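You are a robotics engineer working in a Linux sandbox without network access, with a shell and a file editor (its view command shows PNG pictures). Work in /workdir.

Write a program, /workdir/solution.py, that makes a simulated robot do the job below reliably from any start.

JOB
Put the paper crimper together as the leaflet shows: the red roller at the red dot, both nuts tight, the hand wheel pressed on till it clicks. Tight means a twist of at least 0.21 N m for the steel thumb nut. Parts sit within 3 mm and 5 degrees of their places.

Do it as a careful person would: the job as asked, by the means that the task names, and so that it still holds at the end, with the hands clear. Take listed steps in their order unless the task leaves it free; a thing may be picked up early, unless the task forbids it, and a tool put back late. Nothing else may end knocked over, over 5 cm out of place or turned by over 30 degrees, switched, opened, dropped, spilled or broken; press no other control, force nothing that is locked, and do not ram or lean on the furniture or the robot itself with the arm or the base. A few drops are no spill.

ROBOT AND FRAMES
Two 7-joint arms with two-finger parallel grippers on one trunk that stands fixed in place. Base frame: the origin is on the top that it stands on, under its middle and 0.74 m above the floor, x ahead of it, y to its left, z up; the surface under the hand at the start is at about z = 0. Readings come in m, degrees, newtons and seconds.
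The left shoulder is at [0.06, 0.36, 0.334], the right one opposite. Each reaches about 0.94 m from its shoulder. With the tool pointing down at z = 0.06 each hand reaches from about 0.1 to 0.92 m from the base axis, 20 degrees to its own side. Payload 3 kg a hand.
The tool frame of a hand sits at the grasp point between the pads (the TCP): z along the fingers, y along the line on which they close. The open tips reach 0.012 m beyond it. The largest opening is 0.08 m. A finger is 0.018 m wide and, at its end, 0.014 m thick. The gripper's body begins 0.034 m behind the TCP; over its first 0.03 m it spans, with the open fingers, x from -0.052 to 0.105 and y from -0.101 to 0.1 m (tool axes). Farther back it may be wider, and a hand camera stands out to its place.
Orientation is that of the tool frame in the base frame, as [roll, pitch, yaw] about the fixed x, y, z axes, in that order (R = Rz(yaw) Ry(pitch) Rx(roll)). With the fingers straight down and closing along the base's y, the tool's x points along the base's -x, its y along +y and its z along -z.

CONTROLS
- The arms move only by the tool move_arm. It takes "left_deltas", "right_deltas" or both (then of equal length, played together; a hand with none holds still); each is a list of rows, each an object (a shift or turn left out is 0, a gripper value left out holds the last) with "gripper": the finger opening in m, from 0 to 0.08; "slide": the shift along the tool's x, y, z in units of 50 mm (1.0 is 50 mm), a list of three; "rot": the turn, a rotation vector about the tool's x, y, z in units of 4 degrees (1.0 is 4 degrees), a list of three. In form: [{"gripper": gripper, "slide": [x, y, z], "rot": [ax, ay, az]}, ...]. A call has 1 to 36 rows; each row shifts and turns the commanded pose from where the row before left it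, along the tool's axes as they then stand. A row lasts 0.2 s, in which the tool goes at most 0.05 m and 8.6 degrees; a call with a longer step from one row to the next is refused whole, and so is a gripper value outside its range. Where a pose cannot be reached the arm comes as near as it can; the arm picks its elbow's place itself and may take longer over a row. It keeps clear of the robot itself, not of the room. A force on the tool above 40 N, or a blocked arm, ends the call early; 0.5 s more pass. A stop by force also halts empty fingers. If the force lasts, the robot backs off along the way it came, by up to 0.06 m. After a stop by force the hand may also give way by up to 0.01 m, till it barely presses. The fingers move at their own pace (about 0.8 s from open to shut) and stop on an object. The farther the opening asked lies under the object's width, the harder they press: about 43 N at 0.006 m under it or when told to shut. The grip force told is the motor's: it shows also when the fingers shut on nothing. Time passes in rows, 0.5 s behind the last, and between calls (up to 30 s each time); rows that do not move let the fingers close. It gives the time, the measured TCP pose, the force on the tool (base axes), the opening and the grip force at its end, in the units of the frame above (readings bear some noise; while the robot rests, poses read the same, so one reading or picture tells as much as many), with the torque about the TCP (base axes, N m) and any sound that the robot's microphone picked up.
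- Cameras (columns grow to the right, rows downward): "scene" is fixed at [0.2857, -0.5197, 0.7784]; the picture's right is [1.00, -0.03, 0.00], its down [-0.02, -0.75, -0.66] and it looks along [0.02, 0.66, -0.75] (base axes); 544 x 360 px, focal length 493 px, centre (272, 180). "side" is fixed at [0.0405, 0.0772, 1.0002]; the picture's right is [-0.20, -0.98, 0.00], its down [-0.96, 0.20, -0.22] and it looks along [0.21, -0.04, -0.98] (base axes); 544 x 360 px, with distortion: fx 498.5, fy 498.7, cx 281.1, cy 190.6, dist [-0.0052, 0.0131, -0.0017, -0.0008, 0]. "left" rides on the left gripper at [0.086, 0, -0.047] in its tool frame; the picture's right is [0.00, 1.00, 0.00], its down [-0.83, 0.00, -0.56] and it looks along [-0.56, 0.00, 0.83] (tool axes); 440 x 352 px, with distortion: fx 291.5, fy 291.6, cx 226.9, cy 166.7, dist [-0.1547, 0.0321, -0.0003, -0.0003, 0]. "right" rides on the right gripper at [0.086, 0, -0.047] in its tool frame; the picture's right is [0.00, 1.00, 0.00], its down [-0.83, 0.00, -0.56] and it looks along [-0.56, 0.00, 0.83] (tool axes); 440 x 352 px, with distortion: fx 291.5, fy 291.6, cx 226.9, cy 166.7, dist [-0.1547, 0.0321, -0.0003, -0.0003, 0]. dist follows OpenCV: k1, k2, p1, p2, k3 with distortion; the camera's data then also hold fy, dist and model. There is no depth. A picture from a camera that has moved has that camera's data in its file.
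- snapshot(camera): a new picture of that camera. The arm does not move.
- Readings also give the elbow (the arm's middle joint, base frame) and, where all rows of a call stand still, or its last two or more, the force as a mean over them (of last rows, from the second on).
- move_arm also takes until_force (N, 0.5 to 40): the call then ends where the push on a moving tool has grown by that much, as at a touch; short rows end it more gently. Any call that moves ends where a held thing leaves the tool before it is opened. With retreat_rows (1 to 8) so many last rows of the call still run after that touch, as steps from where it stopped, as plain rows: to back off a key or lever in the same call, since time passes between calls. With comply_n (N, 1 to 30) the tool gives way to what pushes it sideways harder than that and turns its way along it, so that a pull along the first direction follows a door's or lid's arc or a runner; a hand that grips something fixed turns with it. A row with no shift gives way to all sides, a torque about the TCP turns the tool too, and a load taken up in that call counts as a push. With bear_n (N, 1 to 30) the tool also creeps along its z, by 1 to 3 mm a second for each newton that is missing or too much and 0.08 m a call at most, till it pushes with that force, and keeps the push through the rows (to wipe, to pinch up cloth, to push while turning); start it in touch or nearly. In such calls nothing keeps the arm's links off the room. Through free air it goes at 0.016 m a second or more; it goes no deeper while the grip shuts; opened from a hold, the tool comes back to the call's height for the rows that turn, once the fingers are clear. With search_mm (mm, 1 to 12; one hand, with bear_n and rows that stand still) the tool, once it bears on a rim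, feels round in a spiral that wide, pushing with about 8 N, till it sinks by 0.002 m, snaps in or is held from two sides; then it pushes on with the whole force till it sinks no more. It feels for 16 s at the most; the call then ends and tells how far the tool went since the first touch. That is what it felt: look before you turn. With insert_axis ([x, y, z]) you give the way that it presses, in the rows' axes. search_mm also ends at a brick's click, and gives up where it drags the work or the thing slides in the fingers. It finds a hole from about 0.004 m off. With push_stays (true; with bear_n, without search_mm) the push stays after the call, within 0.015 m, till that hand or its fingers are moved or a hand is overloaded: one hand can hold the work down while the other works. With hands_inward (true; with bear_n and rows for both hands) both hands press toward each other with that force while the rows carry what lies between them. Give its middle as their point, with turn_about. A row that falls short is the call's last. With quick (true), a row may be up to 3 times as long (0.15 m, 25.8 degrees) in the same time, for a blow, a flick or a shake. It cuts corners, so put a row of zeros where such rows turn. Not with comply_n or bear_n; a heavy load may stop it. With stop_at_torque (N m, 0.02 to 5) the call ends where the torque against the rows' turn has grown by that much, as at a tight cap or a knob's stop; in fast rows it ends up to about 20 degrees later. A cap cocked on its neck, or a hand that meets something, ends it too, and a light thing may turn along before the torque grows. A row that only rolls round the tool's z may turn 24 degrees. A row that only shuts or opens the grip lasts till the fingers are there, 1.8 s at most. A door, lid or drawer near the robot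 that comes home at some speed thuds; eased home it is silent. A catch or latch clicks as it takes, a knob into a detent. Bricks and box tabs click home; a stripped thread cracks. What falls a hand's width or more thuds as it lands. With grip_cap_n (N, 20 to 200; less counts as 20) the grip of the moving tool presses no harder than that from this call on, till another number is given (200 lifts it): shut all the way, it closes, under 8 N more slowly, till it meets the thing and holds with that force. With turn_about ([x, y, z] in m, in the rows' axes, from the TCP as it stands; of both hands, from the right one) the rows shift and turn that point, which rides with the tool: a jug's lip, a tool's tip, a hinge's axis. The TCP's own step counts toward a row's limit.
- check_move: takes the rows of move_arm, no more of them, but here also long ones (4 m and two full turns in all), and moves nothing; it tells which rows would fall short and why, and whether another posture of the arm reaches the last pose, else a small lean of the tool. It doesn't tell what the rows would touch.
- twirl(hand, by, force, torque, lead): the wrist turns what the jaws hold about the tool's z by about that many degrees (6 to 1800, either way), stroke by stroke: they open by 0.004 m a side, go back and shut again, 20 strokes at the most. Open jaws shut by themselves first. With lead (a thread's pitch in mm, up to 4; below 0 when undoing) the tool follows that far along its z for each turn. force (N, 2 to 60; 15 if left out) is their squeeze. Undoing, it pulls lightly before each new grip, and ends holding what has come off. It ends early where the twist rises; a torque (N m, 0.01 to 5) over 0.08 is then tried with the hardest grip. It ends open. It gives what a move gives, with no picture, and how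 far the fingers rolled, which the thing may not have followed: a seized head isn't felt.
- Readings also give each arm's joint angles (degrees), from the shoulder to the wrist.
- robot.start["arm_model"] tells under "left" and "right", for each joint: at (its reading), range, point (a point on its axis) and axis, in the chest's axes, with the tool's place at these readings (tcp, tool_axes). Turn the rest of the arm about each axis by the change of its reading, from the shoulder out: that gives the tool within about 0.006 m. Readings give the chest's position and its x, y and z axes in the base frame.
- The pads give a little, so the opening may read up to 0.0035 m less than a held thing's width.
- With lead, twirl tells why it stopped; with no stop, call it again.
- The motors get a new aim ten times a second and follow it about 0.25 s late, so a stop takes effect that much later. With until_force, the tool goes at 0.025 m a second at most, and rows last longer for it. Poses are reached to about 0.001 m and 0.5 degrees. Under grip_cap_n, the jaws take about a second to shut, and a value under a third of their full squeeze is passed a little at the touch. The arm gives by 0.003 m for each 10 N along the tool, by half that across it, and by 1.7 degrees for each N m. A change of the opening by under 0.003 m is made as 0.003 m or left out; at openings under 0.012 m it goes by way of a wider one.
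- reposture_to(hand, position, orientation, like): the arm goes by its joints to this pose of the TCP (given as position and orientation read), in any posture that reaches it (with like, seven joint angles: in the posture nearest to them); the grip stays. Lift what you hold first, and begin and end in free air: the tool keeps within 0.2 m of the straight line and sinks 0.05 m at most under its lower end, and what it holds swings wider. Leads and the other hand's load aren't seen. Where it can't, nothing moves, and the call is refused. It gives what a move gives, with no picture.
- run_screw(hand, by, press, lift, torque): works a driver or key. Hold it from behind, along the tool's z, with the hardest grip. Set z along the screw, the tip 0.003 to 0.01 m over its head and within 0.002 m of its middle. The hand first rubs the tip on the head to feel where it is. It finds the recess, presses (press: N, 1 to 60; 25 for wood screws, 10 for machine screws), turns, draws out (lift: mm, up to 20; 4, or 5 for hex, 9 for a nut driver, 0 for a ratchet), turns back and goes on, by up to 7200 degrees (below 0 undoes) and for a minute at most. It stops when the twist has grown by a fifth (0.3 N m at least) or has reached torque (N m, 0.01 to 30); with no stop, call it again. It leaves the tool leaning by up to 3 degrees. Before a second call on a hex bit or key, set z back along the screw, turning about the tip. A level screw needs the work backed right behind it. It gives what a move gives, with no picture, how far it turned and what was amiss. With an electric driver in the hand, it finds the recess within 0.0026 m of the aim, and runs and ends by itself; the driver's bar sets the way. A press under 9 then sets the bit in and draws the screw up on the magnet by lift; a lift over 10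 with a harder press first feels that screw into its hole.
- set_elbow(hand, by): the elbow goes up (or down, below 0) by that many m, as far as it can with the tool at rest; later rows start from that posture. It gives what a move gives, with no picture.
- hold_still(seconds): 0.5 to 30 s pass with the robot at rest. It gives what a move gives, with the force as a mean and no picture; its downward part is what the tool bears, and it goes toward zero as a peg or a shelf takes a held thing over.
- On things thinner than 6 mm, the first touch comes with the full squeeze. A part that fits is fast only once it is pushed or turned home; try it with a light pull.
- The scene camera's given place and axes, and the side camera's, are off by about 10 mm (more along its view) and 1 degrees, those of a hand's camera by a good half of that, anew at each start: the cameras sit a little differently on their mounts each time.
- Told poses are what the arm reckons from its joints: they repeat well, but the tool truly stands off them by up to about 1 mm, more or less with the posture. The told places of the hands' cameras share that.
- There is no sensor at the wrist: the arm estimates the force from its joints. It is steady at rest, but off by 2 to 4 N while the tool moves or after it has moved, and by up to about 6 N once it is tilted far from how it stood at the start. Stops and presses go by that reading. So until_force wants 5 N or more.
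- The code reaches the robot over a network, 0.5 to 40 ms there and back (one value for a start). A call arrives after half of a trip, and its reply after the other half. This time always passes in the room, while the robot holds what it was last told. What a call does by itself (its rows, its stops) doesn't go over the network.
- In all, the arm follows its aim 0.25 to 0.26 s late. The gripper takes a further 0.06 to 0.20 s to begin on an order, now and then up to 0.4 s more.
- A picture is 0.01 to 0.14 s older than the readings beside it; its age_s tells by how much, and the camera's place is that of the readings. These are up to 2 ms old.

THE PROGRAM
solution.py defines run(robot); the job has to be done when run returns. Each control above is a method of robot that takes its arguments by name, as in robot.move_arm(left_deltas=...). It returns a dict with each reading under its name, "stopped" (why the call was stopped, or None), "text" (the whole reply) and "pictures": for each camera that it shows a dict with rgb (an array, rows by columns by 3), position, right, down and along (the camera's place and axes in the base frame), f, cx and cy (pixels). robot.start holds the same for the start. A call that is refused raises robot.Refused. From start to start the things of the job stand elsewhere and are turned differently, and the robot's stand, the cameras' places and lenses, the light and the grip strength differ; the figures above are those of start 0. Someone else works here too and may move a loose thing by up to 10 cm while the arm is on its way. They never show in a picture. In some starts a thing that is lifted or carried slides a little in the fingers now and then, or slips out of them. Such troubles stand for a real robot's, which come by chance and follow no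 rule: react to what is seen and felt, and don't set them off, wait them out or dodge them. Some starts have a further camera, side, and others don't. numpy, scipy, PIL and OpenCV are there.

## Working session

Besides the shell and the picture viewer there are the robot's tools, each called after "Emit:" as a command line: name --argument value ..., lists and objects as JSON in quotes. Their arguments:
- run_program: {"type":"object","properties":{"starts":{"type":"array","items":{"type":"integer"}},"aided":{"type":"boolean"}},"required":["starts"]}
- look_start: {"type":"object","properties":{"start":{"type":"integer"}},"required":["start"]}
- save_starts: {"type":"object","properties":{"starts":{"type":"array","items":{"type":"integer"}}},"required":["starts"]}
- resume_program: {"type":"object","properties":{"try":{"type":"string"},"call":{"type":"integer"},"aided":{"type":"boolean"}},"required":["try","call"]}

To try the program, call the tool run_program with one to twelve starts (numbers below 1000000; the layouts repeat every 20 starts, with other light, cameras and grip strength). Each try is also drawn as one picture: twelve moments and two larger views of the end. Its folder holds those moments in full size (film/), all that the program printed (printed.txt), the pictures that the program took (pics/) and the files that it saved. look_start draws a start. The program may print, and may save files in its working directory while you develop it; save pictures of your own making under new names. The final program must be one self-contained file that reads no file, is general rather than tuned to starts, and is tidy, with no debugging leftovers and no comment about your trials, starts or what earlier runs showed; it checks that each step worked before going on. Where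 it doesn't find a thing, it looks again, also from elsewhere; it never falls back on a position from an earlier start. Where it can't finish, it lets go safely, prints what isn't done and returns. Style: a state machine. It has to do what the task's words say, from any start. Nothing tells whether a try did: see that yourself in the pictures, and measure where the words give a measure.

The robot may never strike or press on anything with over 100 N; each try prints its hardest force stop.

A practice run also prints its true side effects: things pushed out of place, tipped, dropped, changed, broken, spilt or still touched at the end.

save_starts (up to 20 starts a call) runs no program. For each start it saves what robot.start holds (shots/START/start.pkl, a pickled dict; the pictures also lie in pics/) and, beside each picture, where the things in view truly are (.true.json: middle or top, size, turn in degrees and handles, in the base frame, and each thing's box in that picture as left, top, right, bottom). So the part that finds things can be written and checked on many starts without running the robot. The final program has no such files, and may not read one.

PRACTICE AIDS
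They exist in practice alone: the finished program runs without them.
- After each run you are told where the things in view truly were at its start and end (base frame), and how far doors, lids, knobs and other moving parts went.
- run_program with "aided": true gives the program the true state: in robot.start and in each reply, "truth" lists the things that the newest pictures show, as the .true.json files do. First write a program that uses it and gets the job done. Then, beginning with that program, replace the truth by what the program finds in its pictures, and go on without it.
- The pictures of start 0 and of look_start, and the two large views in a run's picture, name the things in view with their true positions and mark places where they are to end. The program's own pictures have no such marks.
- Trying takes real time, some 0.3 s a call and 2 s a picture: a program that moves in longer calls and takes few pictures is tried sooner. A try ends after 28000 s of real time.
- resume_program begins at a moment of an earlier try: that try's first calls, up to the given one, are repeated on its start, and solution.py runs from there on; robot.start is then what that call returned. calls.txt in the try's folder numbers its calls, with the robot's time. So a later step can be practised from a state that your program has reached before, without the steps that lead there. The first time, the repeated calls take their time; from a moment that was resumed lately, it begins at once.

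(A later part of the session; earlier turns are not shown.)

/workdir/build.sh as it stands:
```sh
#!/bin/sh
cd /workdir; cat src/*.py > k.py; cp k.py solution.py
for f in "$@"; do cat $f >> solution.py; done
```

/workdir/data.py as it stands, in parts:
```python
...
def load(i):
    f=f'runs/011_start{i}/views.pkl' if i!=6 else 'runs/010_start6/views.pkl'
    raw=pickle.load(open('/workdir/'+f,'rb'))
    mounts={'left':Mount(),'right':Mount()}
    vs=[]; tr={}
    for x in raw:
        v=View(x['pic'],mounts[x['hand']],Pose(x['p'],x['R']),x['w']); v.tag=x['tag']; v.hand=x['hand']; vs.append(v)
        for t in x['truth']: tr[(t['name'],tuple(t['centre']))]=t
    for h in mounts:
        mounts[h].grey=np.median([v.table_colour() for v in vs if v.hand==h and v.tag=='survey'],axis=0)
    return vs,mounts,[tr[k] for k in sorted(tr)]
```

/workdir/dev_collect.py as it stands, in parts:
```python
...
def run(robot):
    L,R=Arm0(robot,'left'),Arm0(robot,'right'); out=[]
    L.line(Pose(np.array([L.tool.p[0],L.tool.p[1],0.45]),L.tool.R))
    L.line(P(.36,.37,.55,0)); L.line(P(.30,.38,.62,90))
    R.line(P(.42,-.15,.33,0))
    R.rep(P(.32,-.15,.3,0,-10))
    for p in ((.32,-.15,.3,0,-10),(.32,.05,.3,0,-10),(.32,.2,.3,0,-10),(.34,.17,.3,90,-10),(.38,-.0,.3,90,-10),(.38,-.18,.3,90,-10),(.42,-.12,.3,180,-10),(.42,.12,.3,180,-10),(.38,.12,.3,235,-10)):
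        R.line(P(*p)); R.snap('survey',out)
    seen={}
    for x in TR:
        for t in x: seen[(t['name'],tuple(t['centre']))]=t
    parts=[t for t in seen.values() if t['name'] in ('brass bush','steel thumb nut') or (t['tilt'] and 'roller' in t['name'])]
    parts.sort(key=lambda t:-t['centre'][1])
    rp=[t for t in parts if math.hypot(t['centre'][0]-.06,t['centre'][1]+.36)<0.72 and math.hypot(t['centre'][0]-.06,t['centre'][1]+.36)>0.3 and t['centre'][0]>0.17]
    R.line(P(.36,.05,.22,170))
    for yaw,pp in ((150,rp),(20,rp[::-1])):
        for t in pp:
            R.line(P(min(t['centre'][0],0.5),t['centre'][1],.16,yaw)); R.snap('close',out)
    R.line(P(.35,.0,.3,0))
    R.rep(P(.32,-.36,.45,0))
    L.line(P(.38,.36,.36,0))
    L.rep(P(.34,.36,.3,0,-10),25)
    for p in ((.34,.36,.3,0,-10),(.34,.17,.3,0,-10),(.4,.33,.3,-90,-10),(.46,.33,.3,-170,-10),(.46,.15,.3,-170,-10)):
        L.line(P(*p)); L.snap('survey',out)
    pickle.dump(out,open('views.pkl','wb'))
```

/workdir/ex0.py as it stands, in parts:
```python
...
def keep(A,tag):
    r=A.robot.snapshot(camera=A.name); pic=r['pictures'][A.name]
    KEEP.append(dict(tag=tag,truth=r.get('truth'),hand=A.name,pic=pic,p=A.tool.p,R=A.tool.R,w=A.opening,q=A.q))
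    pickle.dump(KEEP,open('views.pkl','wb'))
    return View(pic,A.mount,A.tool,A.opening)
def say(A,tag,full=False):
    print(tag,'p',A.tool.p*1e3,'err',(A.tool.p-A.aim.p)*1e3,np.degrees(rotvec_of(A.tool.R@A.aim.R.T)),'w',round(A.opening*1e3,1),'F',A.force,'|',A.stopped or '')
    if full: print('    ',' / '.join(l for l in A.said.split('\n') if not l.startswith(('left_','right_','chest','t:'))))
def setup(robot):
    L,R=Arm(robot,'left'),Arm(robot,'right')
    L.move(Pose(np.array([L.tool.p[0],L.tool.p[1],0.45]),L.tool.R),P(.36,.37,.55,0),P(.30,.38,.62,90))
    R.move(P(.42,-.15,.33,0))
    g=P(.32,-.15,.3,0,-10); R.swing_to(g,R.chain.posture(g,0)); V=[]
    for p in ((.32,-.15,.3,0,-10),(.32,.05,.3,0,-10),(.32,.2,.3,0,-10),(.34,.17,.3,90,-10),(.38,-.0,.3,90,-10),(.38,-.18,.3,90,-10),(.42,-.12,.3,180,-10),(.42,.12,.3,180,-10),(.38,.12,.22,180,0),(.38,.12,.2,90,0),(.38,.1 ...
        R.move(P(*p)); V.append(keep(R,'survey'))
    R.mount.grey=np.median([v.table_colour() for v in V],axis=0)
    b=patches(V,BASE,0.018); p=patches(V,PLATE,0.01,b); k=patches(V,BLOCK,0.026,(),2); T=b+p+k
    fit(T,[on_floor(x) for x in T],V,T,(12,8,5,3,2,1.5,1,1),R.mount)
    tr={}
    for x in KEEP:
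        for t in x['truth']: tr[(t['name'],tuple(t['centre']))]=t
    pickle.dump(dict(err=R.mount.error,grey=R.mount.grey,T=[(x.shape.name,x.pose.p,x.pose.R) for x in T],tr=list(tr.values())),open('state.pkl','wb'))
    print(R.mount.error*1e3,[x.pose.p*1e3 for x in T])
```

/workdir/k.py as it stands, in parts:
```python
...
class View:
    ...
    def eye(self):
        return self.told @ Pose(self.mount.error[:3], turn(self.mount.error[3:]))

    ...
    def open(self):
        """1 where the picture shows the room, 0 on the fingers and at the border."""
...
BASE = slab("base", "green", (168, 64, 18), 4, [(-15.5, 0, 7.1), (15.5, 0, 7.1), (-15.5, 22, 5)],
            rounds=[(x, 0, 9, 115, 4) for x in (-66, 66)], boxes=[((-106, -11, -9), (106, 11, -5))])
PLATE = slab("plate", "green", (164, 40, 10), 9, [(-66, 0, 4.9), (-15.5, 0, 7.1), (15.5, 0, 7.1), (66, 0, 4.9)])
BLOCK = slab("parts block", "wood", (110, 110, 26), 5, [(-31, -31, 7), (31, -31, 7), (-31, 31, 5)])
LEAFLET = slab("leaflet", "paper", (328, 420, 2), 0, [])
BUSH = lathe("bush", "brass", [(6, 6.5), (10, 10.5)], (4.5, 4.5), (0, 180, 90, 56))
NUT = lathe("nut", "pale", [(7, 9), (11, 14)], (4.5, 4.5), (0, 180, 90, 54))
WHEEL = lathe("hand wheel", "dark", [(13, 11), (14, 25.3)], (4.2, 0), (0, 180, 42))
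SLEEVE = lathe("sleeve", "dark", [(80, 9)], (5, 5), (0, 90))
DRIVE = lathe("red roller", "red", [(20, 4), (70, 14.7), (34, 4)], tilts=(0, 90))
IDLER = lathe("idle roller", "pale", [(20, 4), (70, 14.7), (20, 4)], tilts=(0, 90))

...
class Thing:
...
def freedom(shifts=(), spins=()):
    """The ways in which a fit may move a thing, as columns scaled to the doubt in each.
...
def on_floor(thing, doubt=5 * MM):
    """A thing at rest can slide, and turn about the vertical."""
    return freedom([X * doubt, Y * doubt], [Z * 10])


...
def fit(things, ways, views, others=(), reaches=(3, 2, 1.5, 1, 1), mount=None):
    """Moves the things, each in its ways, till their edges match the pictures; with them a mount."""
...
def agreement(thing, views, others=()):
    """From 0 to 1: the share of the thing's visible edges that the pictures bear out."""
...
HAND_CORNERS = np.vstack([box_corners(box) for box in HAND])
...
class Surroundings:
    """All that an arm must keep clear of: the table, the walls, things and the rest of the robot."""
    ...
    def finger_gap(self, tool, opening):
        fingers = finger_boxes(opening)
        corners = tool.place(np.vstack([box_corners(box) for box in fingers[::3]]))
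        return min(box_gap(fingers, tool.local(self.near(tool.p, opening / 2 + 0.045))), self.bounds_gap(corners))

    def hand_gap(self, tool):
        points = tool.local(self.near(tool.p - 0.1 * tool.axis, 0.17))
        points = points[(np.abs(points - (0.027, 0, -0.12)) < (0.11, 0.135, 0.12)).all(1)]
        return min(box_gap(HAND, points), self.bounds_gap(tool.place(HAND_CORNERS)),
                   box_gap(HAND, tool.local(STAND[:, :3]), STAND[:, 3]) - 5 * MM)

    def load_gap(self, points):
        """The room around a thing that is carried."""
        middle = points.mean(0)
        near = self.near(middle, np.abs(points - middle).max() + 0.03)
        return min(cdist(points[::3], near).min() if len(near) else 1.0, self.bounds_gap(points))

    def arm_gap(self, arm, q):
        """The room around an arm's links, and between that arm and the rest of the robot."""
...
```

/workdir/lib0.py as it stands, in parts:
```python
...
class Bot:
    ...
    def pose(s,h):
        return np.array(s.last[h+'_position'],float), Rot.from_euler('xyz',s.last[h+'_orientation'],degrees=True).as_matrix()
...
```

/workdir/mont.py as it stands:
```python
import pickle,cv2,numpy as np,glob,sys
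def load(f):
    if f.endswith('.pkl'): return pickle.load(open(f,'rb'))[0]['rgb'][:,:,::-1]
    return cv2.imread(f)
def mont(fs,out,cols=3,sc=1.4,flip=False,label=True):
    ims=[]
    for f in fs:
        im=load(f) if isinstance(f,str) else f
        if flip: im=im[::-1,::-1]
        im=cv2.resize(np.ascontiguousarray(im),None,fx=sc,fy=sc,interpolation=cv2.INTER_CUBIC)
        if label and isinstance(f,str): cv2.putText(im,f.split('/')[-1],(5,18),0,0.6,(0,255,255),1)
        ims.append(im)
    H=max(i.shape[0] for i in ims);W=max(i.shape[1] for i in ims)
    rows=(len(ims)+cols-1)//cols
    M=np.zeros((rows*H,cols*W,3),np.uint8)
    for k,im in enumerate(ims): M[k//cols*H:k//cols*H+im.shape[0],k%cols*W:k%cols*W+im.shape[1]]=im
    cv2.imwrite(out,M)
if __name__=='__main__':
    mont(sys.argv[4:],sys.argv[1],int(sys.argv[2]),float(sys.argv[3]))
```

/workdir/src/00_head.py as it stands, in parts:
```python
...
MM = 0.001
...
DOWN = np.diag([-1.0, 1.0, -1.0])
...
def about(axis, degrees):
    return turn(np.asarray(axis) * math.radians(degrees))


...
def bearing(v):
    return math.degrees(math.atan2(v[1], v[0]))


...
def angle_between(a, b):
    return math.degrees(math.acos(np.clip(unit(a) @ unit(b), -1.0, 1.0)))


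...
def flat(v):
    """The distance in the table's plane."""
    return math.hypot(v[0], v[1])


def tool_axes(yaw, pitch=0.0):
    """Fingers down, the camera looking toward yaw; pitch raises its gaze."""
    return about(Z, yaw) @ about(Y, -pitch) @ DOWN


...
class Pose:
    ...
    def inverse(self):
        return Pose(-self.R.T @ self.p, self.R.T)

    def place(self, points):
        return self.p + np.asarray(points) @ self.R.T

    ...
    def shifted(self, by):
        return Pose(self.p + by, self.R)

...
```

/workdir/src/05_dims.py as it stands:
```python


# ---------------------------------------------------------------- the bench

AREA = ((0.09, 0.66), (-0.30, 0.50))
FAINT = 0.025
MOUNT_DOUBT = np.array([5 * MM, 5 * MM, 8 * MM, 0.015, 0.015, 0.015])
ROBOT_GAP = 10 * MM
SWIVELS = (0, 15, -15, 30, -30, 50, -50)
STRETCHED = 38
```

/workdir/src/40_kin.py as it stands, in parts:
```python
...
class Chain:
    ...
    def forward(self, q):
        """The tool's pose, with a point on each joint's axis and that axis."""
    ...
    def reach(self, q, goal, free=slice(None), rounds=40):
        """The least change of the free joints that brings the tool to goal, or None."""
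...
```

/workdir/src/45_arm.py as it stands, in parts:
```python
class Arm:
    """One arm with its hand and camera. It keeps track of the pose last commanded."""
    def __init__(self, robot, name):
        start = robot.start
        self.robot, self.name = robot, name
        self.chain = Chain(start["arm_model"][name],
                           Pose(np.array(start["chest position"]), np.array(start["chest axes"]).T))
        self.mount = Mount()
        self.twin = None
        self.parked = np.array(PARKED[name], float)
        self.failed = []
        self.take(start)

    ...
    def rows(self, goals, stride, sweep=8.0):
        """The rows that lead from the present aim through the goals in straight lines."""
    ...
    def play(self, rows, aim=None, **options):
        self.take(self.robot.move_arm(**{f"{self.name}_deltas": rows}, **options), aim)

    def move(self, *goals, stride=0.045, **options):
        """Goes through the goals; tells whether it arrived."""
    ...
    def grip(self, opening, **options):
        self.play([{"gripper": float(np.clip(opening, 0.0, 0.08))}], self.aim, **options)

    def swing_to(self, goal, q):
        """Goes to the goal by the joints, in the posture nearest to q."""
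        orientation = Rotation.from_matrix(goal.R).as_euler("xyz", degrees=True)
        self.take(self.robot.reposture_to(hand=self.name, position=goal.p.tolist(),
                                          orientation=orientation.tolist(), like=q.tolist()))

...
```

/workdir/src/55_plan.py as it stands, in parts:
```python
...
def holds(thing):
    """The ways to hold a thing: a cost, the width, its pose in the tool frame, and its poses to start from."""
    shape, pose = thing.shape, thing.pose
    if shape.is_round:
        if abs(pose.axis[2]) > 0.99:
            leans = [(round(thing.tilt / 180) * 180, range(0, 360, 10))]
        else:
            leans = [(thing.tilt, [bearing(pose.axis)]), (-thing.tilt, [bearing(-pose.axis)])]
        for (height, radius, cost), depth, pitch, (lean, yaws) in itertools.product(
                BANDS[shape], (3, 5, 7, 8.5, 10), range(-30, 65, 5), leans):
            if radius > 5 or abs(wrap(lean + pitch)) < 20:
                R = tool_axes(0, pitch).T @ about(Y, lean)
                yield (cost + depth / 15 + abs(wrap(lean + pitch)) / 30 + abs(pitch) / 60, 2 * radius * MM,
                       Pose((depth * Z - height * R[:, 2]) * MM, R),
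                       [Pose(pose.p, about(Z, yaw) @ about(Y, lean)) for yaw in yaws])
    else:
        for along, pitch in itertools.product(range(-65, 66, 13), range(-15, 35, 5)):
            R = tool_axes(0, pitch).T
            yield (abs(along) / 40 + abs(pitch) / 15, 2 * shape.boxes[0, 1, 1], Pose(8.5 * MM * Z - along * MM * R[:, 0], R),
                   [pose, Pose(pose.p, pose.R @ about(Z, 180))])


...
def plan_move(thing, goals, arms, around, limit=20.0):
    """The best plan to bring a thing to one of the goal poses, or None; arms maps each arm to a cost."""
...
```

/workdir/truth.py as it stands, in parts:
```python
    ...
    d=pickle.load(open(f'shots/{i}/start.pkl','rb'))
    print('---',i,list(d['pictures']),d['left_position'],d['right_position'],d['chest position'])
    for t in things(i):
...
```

```bash
cd /workdir && python3 - <<'EOF'
s=open('src/55_plan.py').read()
s=s.replace("range(-30, 65, 5)","range(-65, 35, 5)").replace("range(-15, 35, 5)","range(-30, 20, 5)")
open('src/55_plan.py','w').write(s)
s=open('src/45_arm.py').read()
s=s.replace("self.parked = np.array(PARKED[name], float)","place, yaw, swivel = PARKING[name]\n        self.parked = self.chain.posture(Pose(np.array(place), tool_axes(yaw)), swivel)")
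s+='''
    def can_follow(self, *goals):
        """Asks the controller whether the hand would get through the goals."""
        reply = self.robot.check_move(**{f"{self.name}_deltas": self.rows(goals, 0.05, 20.0)})
        return not any("fall short" in key for key in reply)
'''
open('src/45_arm.py','w').write(s)
EOF
cat >> src/05_dims.py <<'EOF'
PARKING = {"left": ((0.36, 0.33, 0.62), -90, 15), "right": ((0.34, -0.42, 0.55), 0, 0)}
TRAVEL_LEVEL = 0.175
EOF
cat > src/60_travel.py <<'EOF'


# ---------------------------------------------------------------- travelling

class Setback(Exception):
    """A step did not go as planned; the bench has to be looked at again."""


def raised(tool, load, level):
    """The pose straight above tool at which hand and load are all above that level."""
    lowest = tool.place(np.vstack([HAND_CORNERS, [12 * MM * Z], load]))[:, 2].min()
    return tool.shifted(max(0.0, level - lowest) * Z)


def swing_is_clear(arm, postures, load, around):
    """Whether there is room all along straight joint motions through these postures."""
    for start, end in itertools.pairwise(postures):
        for q in np.linspace(start, end, 3 + round(np.abs(end - start).max() / 8)):
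            tool = arm.chain.forward(q)[0]
            gaps = [around.hand_gap(tool), around.finger_gap(tool, arm.opening), 3 * around.arm_gap(arm, q) + 12 * MM,
                    around.load_gap(tool.place(load)) if len(load) else 1.0]
            if min(gaps) < 12 * MM * (0 < np.abs(q - start).max() < np.abs(end - start).max()) / 6:
                return False
    return True


def travel(arm, goal, q, around, load=NO_LOAD):
    """Rises, and swings over the bench to above the goal, whose joint angles are q."""
    if np.abs(arm.q - q).max() < 0.01:
        return
    ways = itertools.product((False, True), TRAVEL_LEVEL + np.array([0.0, 0.04, 0.09, 0.15]))
    for by_way_of_home, level in ways:
        start, end = raised(arm.aim, load, level), raised(goal, load, level)
        postures = [arm.chain.reach(arm.q, start), *[arm.home] * by_way_of_home, arm.chain.reach(q, end)]
        if all(p is not None for p in postures) and swing_is_clear(arm, postures, load, around):
            break
    else:
        raise Setback("there is no clear way")
    if start.p[2] > arm.aim.p[2] + 2 * MM and not arm.move(start):
        raise Setback(f"the hand was stopped on its way up: {arm.stopped}")
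    for posture in postures[1:]:
        arm.swing_to(end if posture is postures[-1] else arm.chain.forward(posture)[0], posture)
        if arm.stopped:
            raise Setback(f"the arm was stopped on its way: {arm.stopped}")
EOF
cat >> src/05_dims.py <<'EOF'
NO_LOAD = np.zeros((0, 3))
EOF
python3 - <<'EOF'
s=open('/workdir/src/45_arm.py').read()
s=s.replace('''        self.failed = []
''','''        self.home = self.chain.posture(Pose(np.array([0.36, place[1] / 3, 0.36]), DOWN), swivel)
        self.failed = []
''')
open('/workdir/src/45_arm.py','w').write(s)
EOF
cat >> ex0.py <<'EOF'
SH={'brass bush':BUSH,'steel thumb nut':NUT,'hand wheel':WHEEL,'spacer sleeve':SLEEVE,'drive roller':DRIVE,'idle roller':IDLER}
def leaflet(c,yaw): return Thing(LEAFLET,Pose(np.array(c,float),about(Z,yaw)@about(Y,-54)))
class W: pass
def world(robot,f):
    st=pickle.load(open(f,'rb')); w=W()
    w.L,w.R=L,R=Arm(robot,'left') if 'left_position' in robot.start else None,Arm(robot,'right')
    return w
def restore(robot,f):
    st=pickle.load(open(f,'rb')); w=W()
    s0=pickle.load(open('/workdir/shots/0/start.pkl','rb'))
    r=robot.hold_still(seconds=0.5); robot.start=dict(s0,**{k:v for k,v in r.items()})
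    w.L,w.R=L,R=Arm(robot,'left'),Arm(robot,'right'); L.twin,R.twin=R,L; L.parked=L.q
    R.mount.error=st['err']; R.mount.grey=st['grey']
    names={s.name:s for s in (BASE,PLATE,BLOCK,LEAFLET,*SH.values())}
    w.T=[Thing(names[n],Pose(p,Rm)) for n,p,Rm in st['T']]
    for t in st.get('tr',()):
        if t['name'] in SH: w.T.append(Thing(SH[t['name']],Pose(np.array(t['centre']),np.eye(3))))
        if t['name']=='paper crimper leaflet': w.T.append(leaflet(t['centre'],t['yaw']+90))
    w.base=w.T[0]; w.walls=np.array([w.base.pose.p[0]+.35,w.base.pose.p[1]+.46]); return w
def store(w):
    pickle.dump(dict(err=w.R.mount.error,grey=w.R.mount.grey,T=[(x.shape.name,x.pose.p,x.pose.R) for x in w.T]),open('state.pkl','wb'))
def nearest(w,shape,x,y): return min((t for t in w.T if t.shape is shape),key=lambda t:flat(t.pose.p-(x,y,0)))
def pick(w,t,seat,tag):
    A=w.R; around=Surroundings([x for x in w.T if x is not t],w.walls)
    goals=[Pose(seat,about(Z,a)) for a in range(0,360,10)] if t.shape.is_round else [Pose(seat,w.base.pose.R@about(Z,a)) for a in (0,180)]
    pl=plan_move(t,goals,{A:0},around)
    print('==',tag,'cost %.1f'%pl.cost,'hold',pl.hold.p*1e3,'yaws',bearing(-pl.pick.tool.R[:,0]),bearing(-pl.put.tool.R[:,0]),'pitch',angle_between(pl.pick.tool.axis,-Z))
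    travel(A,pl.pick.tool,pl.pick.q,Surroundings(w.T,w.walls)); A.grip(pl.pick.opening)
    g=pl.pick.tool; A.move(g.shifted(0.05*Z)); v=keep(A,tag+' over')
    p0=t.pose.p; fit([t],[on_floor(t)],[v],w.T); print('  refit',(t.pose.p-p0)*1e3,round(agreement(t,[v],w.T),2))
    g=g.shifted(t.pose.p-p0); A.move(g.shifted(0.006*Z),stride=0.02); A.move(g,stride=0.003); say(A,'  down')
    hold=A.tool.inverse()@t.pose
    A.grip(0); say(A,'  shut'); A.move(g.shifted(.01*Z),stride=0.004); A.move(g.shifted(.05*Z),stride=0.015)
    if t.shape.is_round: hold=Pose(hold.p*[1,0,1],pl.hold.R)
    travel(A,pl.put.tool,pl.put.q,around,hold.place(t.shape.skin))
    v=keep(A,tag+' held'); t.pose=A.tool@hold; p0=t.pose.p
    fit([t],[freedom([A.tool.R[:,0]*MM,A.tool.R[:,1]*MM,A.tool.R[:,2]*MM*.3])],[v],w.T); print('  inhand',(t.pose.p-p0)@A.tool.R*1e3,round(agreement(t,[v],w.T),2))
    return pl,hold
def put(w,t,pl,hold,seat,depth,tag,off=np.zeros(3),release=True):
    A=w.R; g=Pose(seat+off-pl.put.tool.R@hold.p,pl.put.tool.R)
    A.move(g.shifted((depth+0.03)*Z),stride=.03); v=keep(A,tag+' above'); t.pose=A.tool@hold
    p0=w.base.pose.p; b=replace(w.base); fit([b],[on_floor(b)],[v],[x for x in w.T if x is not w.base]); print('  base',(b.pose.p-p0)*1e3)
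    A.move(g.shifted((depth+0.003)*Z),stride=.01); say(A,'  over')
    A.move(g.shifted(-0.004*Z),stride=0.002 if depth<0.03 else 0.004,until_force=7); t.pose=A.tool@hold; say(A,'  touch',True); print('  above seat',(t.pose.p-seat)*1e3)
    if t.pose.p[2]-seat[2]>0.002:
        A.play([{},{}],None,bear_n=10,search_mm=4); t.pose=A.tool@hold; say(A,'  search',True); print('  above seat',(t.pose.p-seat)*1e3)
    if release: let_go(w,pl,tag)
def let_go(w,pl,tag):
    A=w.R; A.grip(pl.put.opening); say(A,'  open'); A.move(A.aim.shifted(.05*Z),stride=.015); keep(A,tag+' after')
def at(w,x,z): return w.base.pose.place([x*MM,0,0])*[1,1,0]+z*MM*Z
EOF
cat > ex1.py <<'EOF'
def run(robot):
    w=restore(robot,'/workdir/runs/012_start18/state.pkl')
    for t,x,z,d,tag in ((nearest(w,BUSH,.382,-.036),-15.5,20,.006,'bush1'),(nearest(w,BUSH,.365,.02),15.5,20,.006,'bush2'),(nearest(w,DRIVE,0,0),-15.5,70,.02,'drive'),(nearest(w,IDLER,0,0),15.5,63,.02,'idler')):
        seat=at(w,x,z); pl,hold=pick(w,t,seat,tag); put(w,t,pl,hold,seat,d,tag); store(w)
EOF
./build.sh ex0.py ex1.py; tail -2 runs/012_start18/calls.txt
```

```text
24 29.6 s move_arm
25 29.6 s snapshot
```

Emit:
resume_program --try "012_start18" --call 25 --aided true

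```text
start 18: the program crashed; ended at 78 s after 20 calls; force stops 0; side effects: none; picture: runs/013_start18/film.png
truly, at the start (base frame, m): brass bush middle [0.289, 0.275, 0.008], turned -116.0 degrees; brass bush middle [0.497, 0.214, 0.008], turned 10.0 degrees; spacer sleeve middle [0.483, 0.342, 0.066], turned -87.0 degrees; idle roller middle [0.414, 0.206, 0.055], turned 110.0 degrees; brass bush middle [0.365, 0.02, 0.008], turned -20.0 degrees; brass bush middle [0.382, -0.036, 0.008], turned 86.0 degrees; spacer sleeve middle [0.471, -0.19, 0.066], turned -99.0 degrees; drive roller middle [0.44, -0.014, 0.062], turned -60.0 degrees; bearing plate middle [0.281, 0.126, 0.005], turned -76.0 degrees; steel thumb nut middle [0.344, 0.249, 0.009], turned -143.0 degrees; steel thumb nut middle [0.337, -0.056, 0.009], turned 22.0 degrees; hand wheel middle [0.48, 0.077, 0.014], turned -93.0 degrees; paper crimper leaflet middle [0.643, 0.111, 0.133], turned -88.0 degrees; parts block middle [0.445, -0.155, 0.022], turned -99.0 degrees; heart tile middle [0.378, -0.283, 0.013], turned -86.0 degrees; brass thumb nut middle [0.508, -0.33, 0.009], turned 90.0 degrees
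truly, at the end (base frame, m): brass bush middle [0.289, 0.275, 0.008], turned -116.0 degrees; brass bush middle [0.497, 0.214, 0.008], turned 10.0 degrees; spacer sleeve middle [0.483, 0.342, 0.066], turned -87.0 degrees; idle roller middle [0.414, 0.206, 0.055], turned 110.0 degrees; brass bush middle [0.365, 0.02, 0.008], turned -20.0 degrees; brass bush middle [0.408, 0.059, 0.019], turned -104.0 degrees; spacer sleeve middle [0.471, -0.19, 0.066], turned -99.0 degrees; drive roller middle [0.44, -0.014, 0.062], turned -60.0 degrees; bearing plate middle [0.281, 0.126, 0.005], turned -76.0 degrees; steel thumb nut middle [0.344, 0.249, 0.009], turned -143.0 degrees; steel thumb nut middle [0.337, -0.056, 0.009], turned 22.0 degrees; hand wheel middle [0.48, 0.077, 0.014], turned -93.0 degrees; parts block middle [0.445, -0.155, 0.022], turned -99.0 degrees; paper crimper leaflet middle [0.643, 0.111, 0.133], turned -88.0 degrees; parts block middle [0.453, 0.31, 0.022], turned -87.0 degrees; heart tile middle [0.378, -0.283, 0.013], turned -86.0 degrees
== bush1 cost 7.2 hold [ 0.52  0.   12.95] yaws 59.99999999999999 -130.00000000000003 pitch 9.999999999999975
  refit [0.09 0.24 0.  ] 0.45
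  down p [381.1 -37.4  20.4] err [-0.12 -0.13 -0.45] [ 0.12 -0.19 -0.22] w 34.9 F [-0.7  0.3  0.8] | 
  shut p [381.3 -37.5  20.3] err [ 0.08 -0.23 -0.55] [-0.36 -0.02 -0.23] w 20.2 F [-1.   0.4 -0.2] | 
  inhand [-1.39  0.1   0.06] 0.38
  base [-0.18 -0.16  0.  ]
  over p [409.8  61.3  41.5] err [ 0.74 -0.    0.09] [0.06 0.08 0.08] w 20.2 F [-2.4 -0.5 -1.3] | 
  touch p [409.7  61.2  31.7] err [0. 0. 0.] [0. 0. 0.] w 20.2 F [-1.7  0.2  0.2] | stopped in row 8 (right hand): the force on the tool changed by as much as was asked; the commanded pose now lies on the row's line, as far along as the tool got
     right joints allow a turn about the tool's z of: [330.0, -60.0] / stopped in row 8 (right hand): the force on the tool changed by as much as was asked; the commanded pose now lies on the row's line, as far along as the tool got
  above seat [ 0.64 -0.11 -0.71]
  open p [409.8  61.2  31.7] err [0.1 0.  0. ] [0. 0. 0.] w 35.2 F [-1.3  0.3 -0.2] | 
Traceback (most recent call last):
  File "solution.py", line 1003, in run
    seat=at(w,x,z); pl,hold=pick(w,t,seat,tag); put(w,t,pl,hold,seat,d,tag); store(w)
                            ~~~~^^^^^^^^^^^^^^
  File "solution.py", line 976, in pick
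    print('==',tag,'cost %.1f'%pl.cost,'hold',pl.hold.p*1e3,'yaws',bearing(-pl.pick.tool.R[:,0]),bearing(-pl.put.tool.R[:,0]),'pitch',angle_between(pl.pick.tool.axis,-Z))
                               ^^^^^^^
AttributeError: 'NoneType' object has no attribute 'cost'
```

```bash
cd /workdir && cat > show.py <<'EOF'
from k import *
import pickle,sys
from mont import mont
def loadrun(r):
    import glob
    d=glob.glob(f'/workdir/runs/{int(r):03d}_*')[0]
    return pickle.load(open(d+'/views.pkl','rb'))
if __name__=='__main__':
    raw=loadrun(sys.argv[1]); sc=float(sys.argv[2]); cols=int(sys.argv[3]); ims=[]
    for k,x in enumerate(raw):
        if len(sys.argv)>4 and not any(a in x['tag'] or a==str(k) for a in sys.argv[4:]): continue
        im=cv2.resize(np.clip(x['pic']['rgb'][::-1,::-1,::-1]*1.15,0,255).astype(np.uint8),None,fx=sc,fy=sc,interpolation=cv2.INTER_CUBIC)
        cv2.putText(im,f"{k} {x['tag']}",(5,im.shape[0]-8),0,0.6,(0,255,255),1); ims.append(im)
    mont(ims,'/workdir/v/m.png',cols,1)
EOF
python3 show.py 13 2 2
```

```text
(no output)
```

View /workdir/v/m.png

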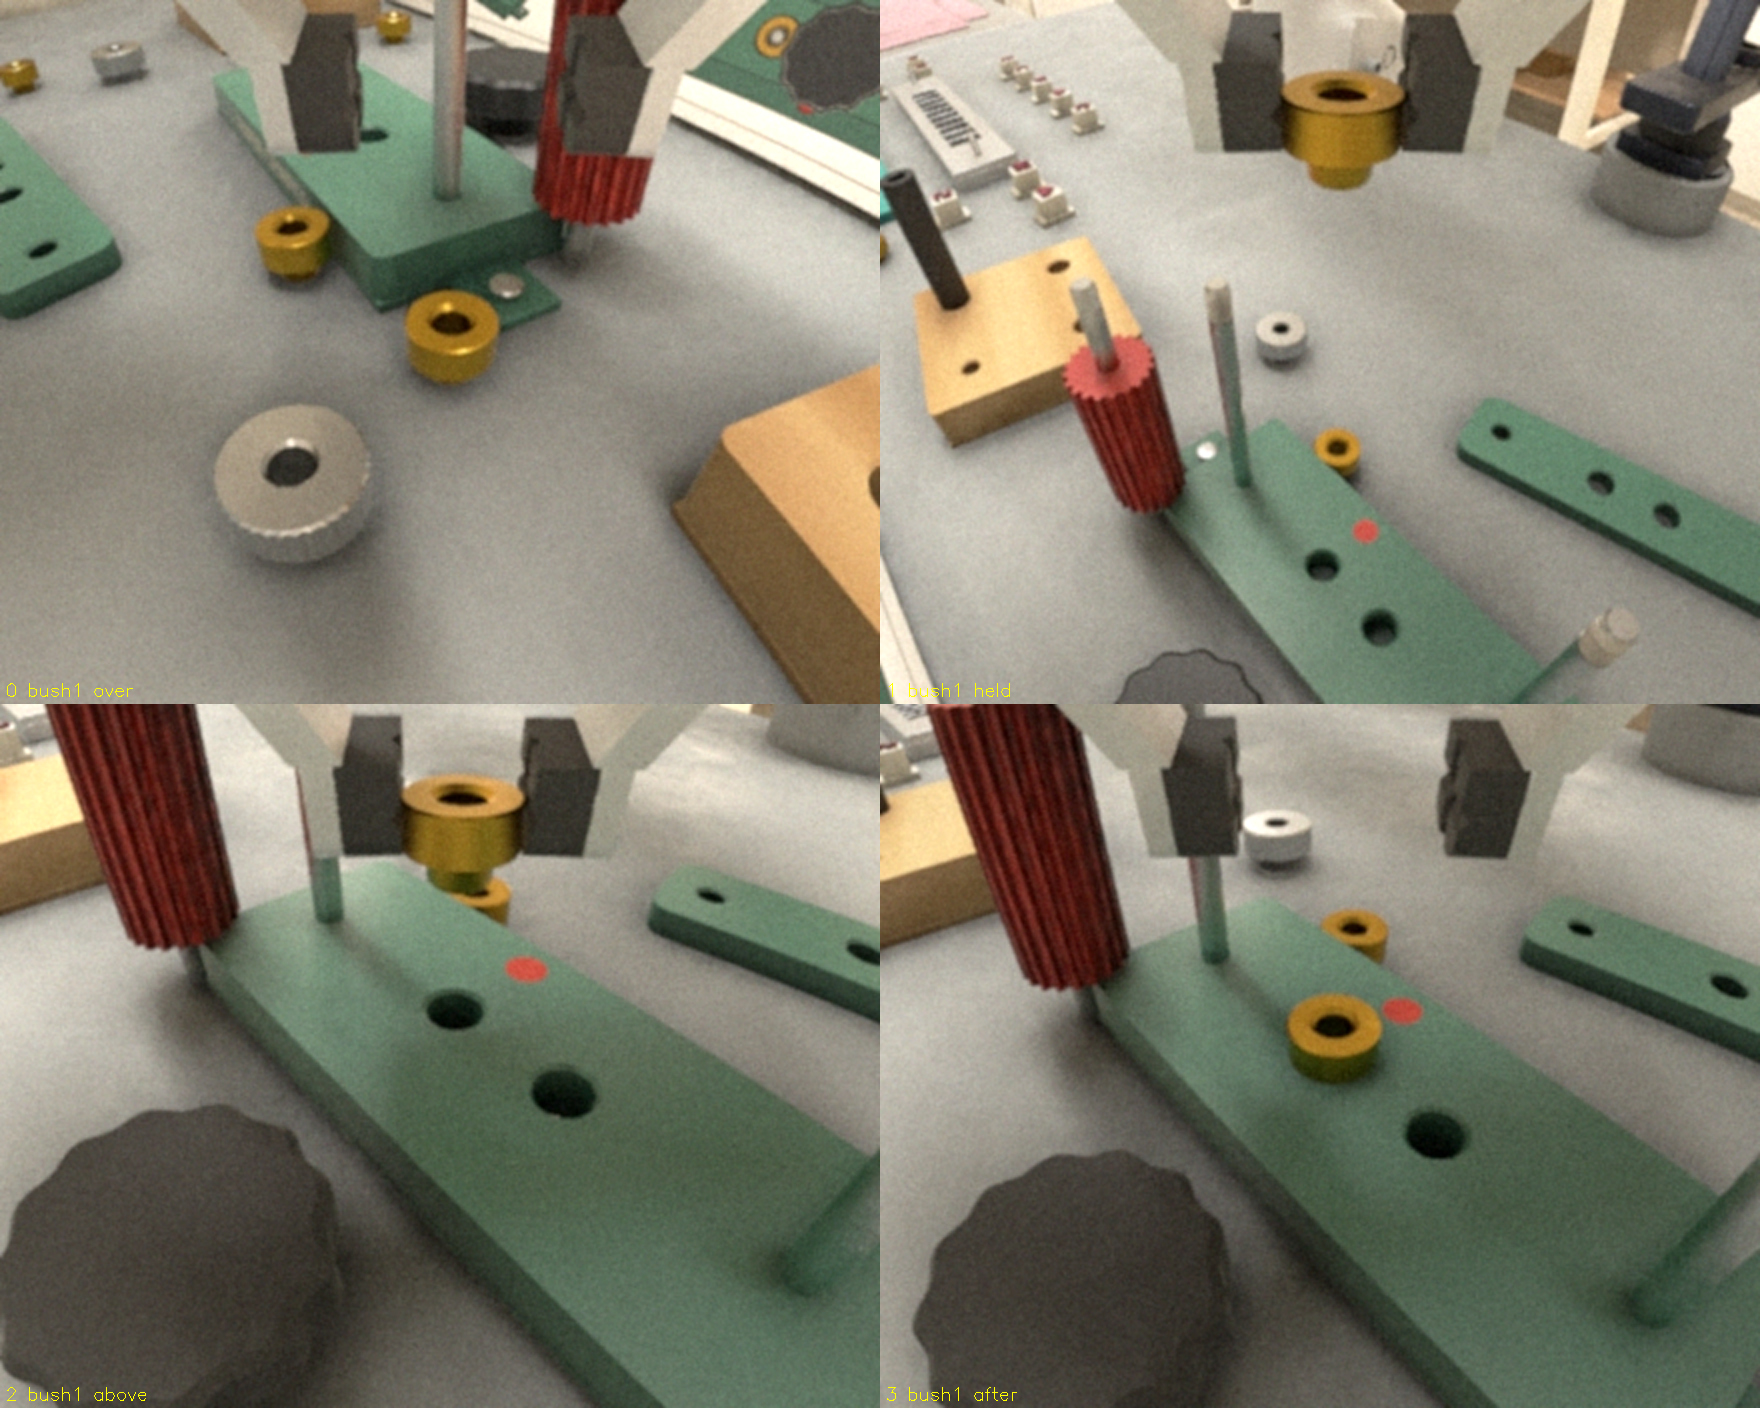

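```bash
cd /workdir && sed -i 's/(3, 5, 7, 8.5, 10), range/(3, 5, 7, 8.5, 10, 12), range/' src/55_plan.py && cat > ex1.py <<'EOF'
def run(robot):
    w=restore(robot,'/workdir/runs/013_start18/state.pkl')
    for t,x,z,d,tag in ((nearest(w,BUSH,.497,.214),15.5,19,.006,'bush2'),(nearest(w,DRIVE,0,0),-15.5,69,.02,'drive'),(nearest(w,IDLER,0,0),15.5,62,.02,'idler'),(nearest(w,SLEEVE,.47,-.19),-66,57,.11,'sleeve1')):
        seat=at(w,x,z); pl,hold=pick(w,t,seat,tag); put(w,t,pl,hold,seat,d,tag); store(w)
EOF
./build.sh ex0.py ex1.py; tail -2 runs/013_start18/calls.txt
```

```text
44 78.1 s move_arm
45 78.1 s snapshot
```

Emit:
resume_program --try "013_start18" --call 45

```text
start 18: the program ran to its end; ended at 219 s after 81 calls; force stops 0; side effects: none; picture: runs/014_start18/film.png
truly, at the start (base frame, m): brass bush middle [0.289, 0.275, 0.008], turned -116.0 degrees; brass bush middle [0.497, 0.214, 0.008], turned 10.0 degrees; spacer sleeve middle [0.483, 0.342, 0.066], turned -87.0 degrees; idle roller middle [0.414, 0.206, 0.055], turned 110.0 degrees; brass bush middle [0.365, 0.02, 0.008], turned -20.0 degrees; brass bush middle [0.382, -0.036, 0.008], turned 86.0 degrees; spacer sleeve middle [0.471, -0.19, 0.066], turned -99.0 degrees; drive roller middle [0.44, -0.014, 0.062], turned -60.0 degrees; bearing plate middle [0.281, 0.126, 0.005], turned -76.0 degrees; steel thumb nut middle [0.344, 0.249, 0.009], turned -143.0 degrees; steel thumb nut middle [0.337, -0.056, 0.009], turned 22.0 degrees; hand wheel middle [0.48, 0.077, 0.014], turned -93.0 degrees; paper crimper leaflet middle [0.643, 0.111, 0.133], turned -88.0 degrees; parts block middle [0.445, -0.155, 0.022], turned -99.0 degrees; heart tile middle [0.378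, -0.283, 0.013], turned -86.0 degrees; brass thumb nut middle [0.508, -0.33, 0.009], turned 90.0 degrees
truly, at the end (base frame, m): brass bush middle [0.289, 0.275, 0.008], turned -116.0 degrees; spacer sleeve middle [0.483, 0.342, 0.066], turned -87.0 degrees; idle roller middle [0.408, 0.091, 0.062], turned 109.0 degrees; brass bush middle [0.365, 0.02, 0.008], turned -20.0 degrees; brass bush middle [0.409, 0.059, 0.019], turned -103.0 degrees; spacer sleeve middle [0.408, 0.009, 0.058], turned -119.0 degrees; drive roller middle [0.409, 0.06, 0.069], turned -50.0 degrees; bearing plate middle [0.281, 0.126, 0.005], turned -76.0 degrees; steel thumb nut middle [0.344, 0.249, 0.009], turned -143.0 degrees; steel thumb nut middle [0.337, -0.056, 0.009], turned 22.0 degrees; hand wheel middle [0.48, 0.077, 0.014], turned -93.0 degrees; parts block middle [0.445, -0.155, 0.022], turned -99.0 degrees; paper crimper leaflet middle [0.643, 0.111, 0.133], turned -88.0 degrees; heart tile middle [0.378, -0.283, 0.013], turned -86.0 degrees; parts block middle [0.453, 0.31, 0.022], turned -87.0 degrees; letter n tile middle [0.378, -0.34, 0.013], turned -93.0 degrees
ow's line, as far along as the tool got
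     right joints allow a turn about the tool's z of: [200.0, -200.0] / stopped in row 14 (right hand): the force on the tool changed by as much as was asked; the commanded pose now lies on the row's line, as far along as the tool got
  above seat [ 1.42 -0.16  0.1 ]
  open p [409.4  59.5 113.9] err [ 0.   0.  -0.1] [0. 0. 0.] w 21.8 F [-2.6 -0.8  0.4] | 
== idler cost 0.2 hold [ 0.  0. 48.] yaws 100.0 100.0 pitch 0.0
  refit [ 0.37 -0.01  0.  ] 0.31
  down p [414.8 206.1 102.3] err [ 0.43  0.11 -0.7 ] [0.2  0.04 0.3 ] w 21.8 F [-0.4 -0.1  0.2] | 
  shut p [414.9 206.4 103.1] err [0.53 0.41 0.1 ] [0.18 0.13 0.3 ] w 7.7 F [-0.8  0.2  1.5] | 
  inhand [-0.4   0.64  0.38] 0.48
  base [0.02 0.55 0.  ]
  over p [407.8  91.5 132.4] err [-0.01  0.43  0.1 ] [-0.08 -0.12 -0.1 ] w 7.7 F [-0.8 -0.3  0.1] | 
  touch p [407.8  91.7 110.2] err [0. 0. 0.] [0. 0. 0.] w 7.7 F [-1.4  0.5  0.2] | stopped in row 14 (right hand): the force on the tool changed by as much as was asked; the commanded pose now lies on the row's line, as far along as the tool got
     right joints allow a turn about the tool's z of: [200.0, -200.0] / stopped in row 14 (right hand): the force on the tool changed by as much as was asked; the commanded pose now lies on the row's line, as far along as the tool got
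  above seat [0.09 0.56 0.9 ]
  open p [407.7  91.7 110.1] err [-0.1  0.  -0.1] [0. 0. 0.] w 21.8 F [-1.3  0.7 -0.2] | 
== sleeve1 cost 0.9 hold [ 0.  0. 46.] yaws 70.0 50.0 pitch 0.0
  refit [0.01 0.51 0.  ] 0.67
  down p [ 471.4 -190.5  111.1] err [ 0.39 -1.01 -0.9 ] [0. 0. 0.] w 31.7 F [ 0.1 -0.5  0.2] | 
  shut p [ 471.4 -190.5  111.1] err [ 0.39 -1.01 -0.9 ] [0. 0. 0.] w 17.0 F [ 0.1 -0.4  0.4] | 
  inhand [-0.28  0.7   0.19] 0.56
  base [ 0.05 -0.75  0.  ]
  over p [407.7   8.3 214.8] err [ 0.33 -0.45 -0.3 ] [ 0.05  0.22 -0.4 ] w 17.0 F [0.3 1.3 1.2] | 
  touch p [407.9   8.5 102.9] err [0. 0. 0.] [0. 0. 0.] w 17.0 F [-1.   0.2  0.2] | stopped in row 31 (right hand): the force on the tool changed by as much as was asked; the commanded pose now lies on the row's line, as far along as the tool got
     right joints allow a turn about the tool's z of: [160.0, -250.0] / stopped in row 31 (right hand): the force on the tool changed by as much as was asked; the commanded pose now lies on the row's line, as far along as the tool got
  above seat [ 0.37 -0.21  0.8 ]
  open p [407.8   8.5 102.8] err [-0.1  0.  -0.1] [0. 0. 0.] w 32.0 F [-1.  -0.1 -0.5] |
```

```bash
cd /workdir && grep -v "joints allow" runs/014_start18/printed.txt | cut -c1-130 | head -22; cat > ex1.py <<'EOF'
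STRETCHED=28
def run(robot):
    w=restore(robot,'/workdir/runs/014_start18/state.pkl')
    for t,x,z,d,tag in ((nearest(w,SLEEVE,.48,.34),66,58,.11,'sleeve2'),(nearest(w,PLATE,0,0),0,103,.035,'plate'),(nearest(w,BUSH,.289,.275),-15.5,109,.03,'bush3'),(nearest(w,BUSH,.365,.02),15.5,109,.016,'bush4')):
        seat=at(w,x,z); pl,hold=pick(w,t,seat,tag); put(w,t,pl,hold,seat,d,tag); store(w)
EOF
sed -i "s/say(A,'  touch',True)/say(A,'  touch')/; s/'|',A.stopped or '')/'|',(A.stopped or '')[:60])/" ex0.py
./build.sh ex0.py ex1.py; tail -1 runs/014_start18/calls.txt; python3 show.py 14 1.3 4 held after
```

```text
== bush2 cost 2.9 hold [-0.26  0.   14.99] yaws -19.99999999999999 -120.00000000000004 pitch 4.999999999999992
  refit [-0.29  0.23  0.  ] 0.53
  down p [498.1 213.   23. ] err [ 0.4  -0.87  0.05] [-0.03 -0.09 -0.  ] w 35.2 F [-1.4  1.3  0.1] | 
  shut p [498.1 213.   23. ] err [ 0.4  -0.87  0.05] [-0.03 -0.09 -0.  ] w 19.8 F [-1.5  1.3  0.2] | 
  inhand [-0.54 -0.1  -0.06] 0.3
  base [-0.43  0.27  0.  ]
  over p [405.8  89.5  43.3] err [-1.17  0.14  0.3 ] [-0.05 -0.09  0.19] w 19.8 F [ 0.9 -0.2 -0.3] | 
  touch p [406.9  89.7  34. ] err [0. 0. 0.] [0. 0. 0.] w 19.8 F [2.  0.4 1.9] | stopped in row 7 (right hand): the force on the t
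  above seat [-0.05  0.33  0.  ]
  open p [405.8  89.7  34.1] err [-1.1  0.   0.1] [0. 0. 0.] w 34.9 F [1.8 0.6 1.2] | 
== drive cost 0.2 hold [ 0.  0. 45.] yaws 90.0 100.0 pitch 0.0
  refit [0.32 0.15 0.  ] 0.44
  down p [439.6 -14.  106.9] err [-0.72 -0.15 -0.1 ] [ 0.  -0.1  0. ] w 21.8 F [-0.6  0.5 -0.5] | 
  shut p [439.6 -14.  106.9] err [-0.72 -0.15 -0.1 ] [ 0.  -0.1  0. ] w 7.7 F [-0.5  0.5 -0.5] | 
  inhand [ 1.01 -0.19 -0.47] 0.48
  base [ 0.3 -0.4  0. ]
  over p [408.8  59.  137. ] err [ 0.91 -0.72  0.1 ] [ 0.08  0.12 -0.2 ] w 7.7 F [-2.4  0.1 -0.3] | 
  touch p [409.4  59.5 114. ] err [0. 0. 0.] [0. 0. 0.] w 7.7 F [-2.7 -0.7  0.8] | stopped in row 14 (right hand): the force on th
  above seat [ 1.42 -0.16  0.1 ]
  open p [409.4  59.5 113.9] err [ 0.   0.  -0.1] [0. 0. 0.] w 21.8 F [-2.6 -0.8  0.4] | 
== idler cost 0.2 hold [ 0.  0. 48.] yaws 100.0 100.0 pitch 0.0
  refit [ 0.37 -0.01  0.  ] 0.31
126 218.9 s snapshot
```

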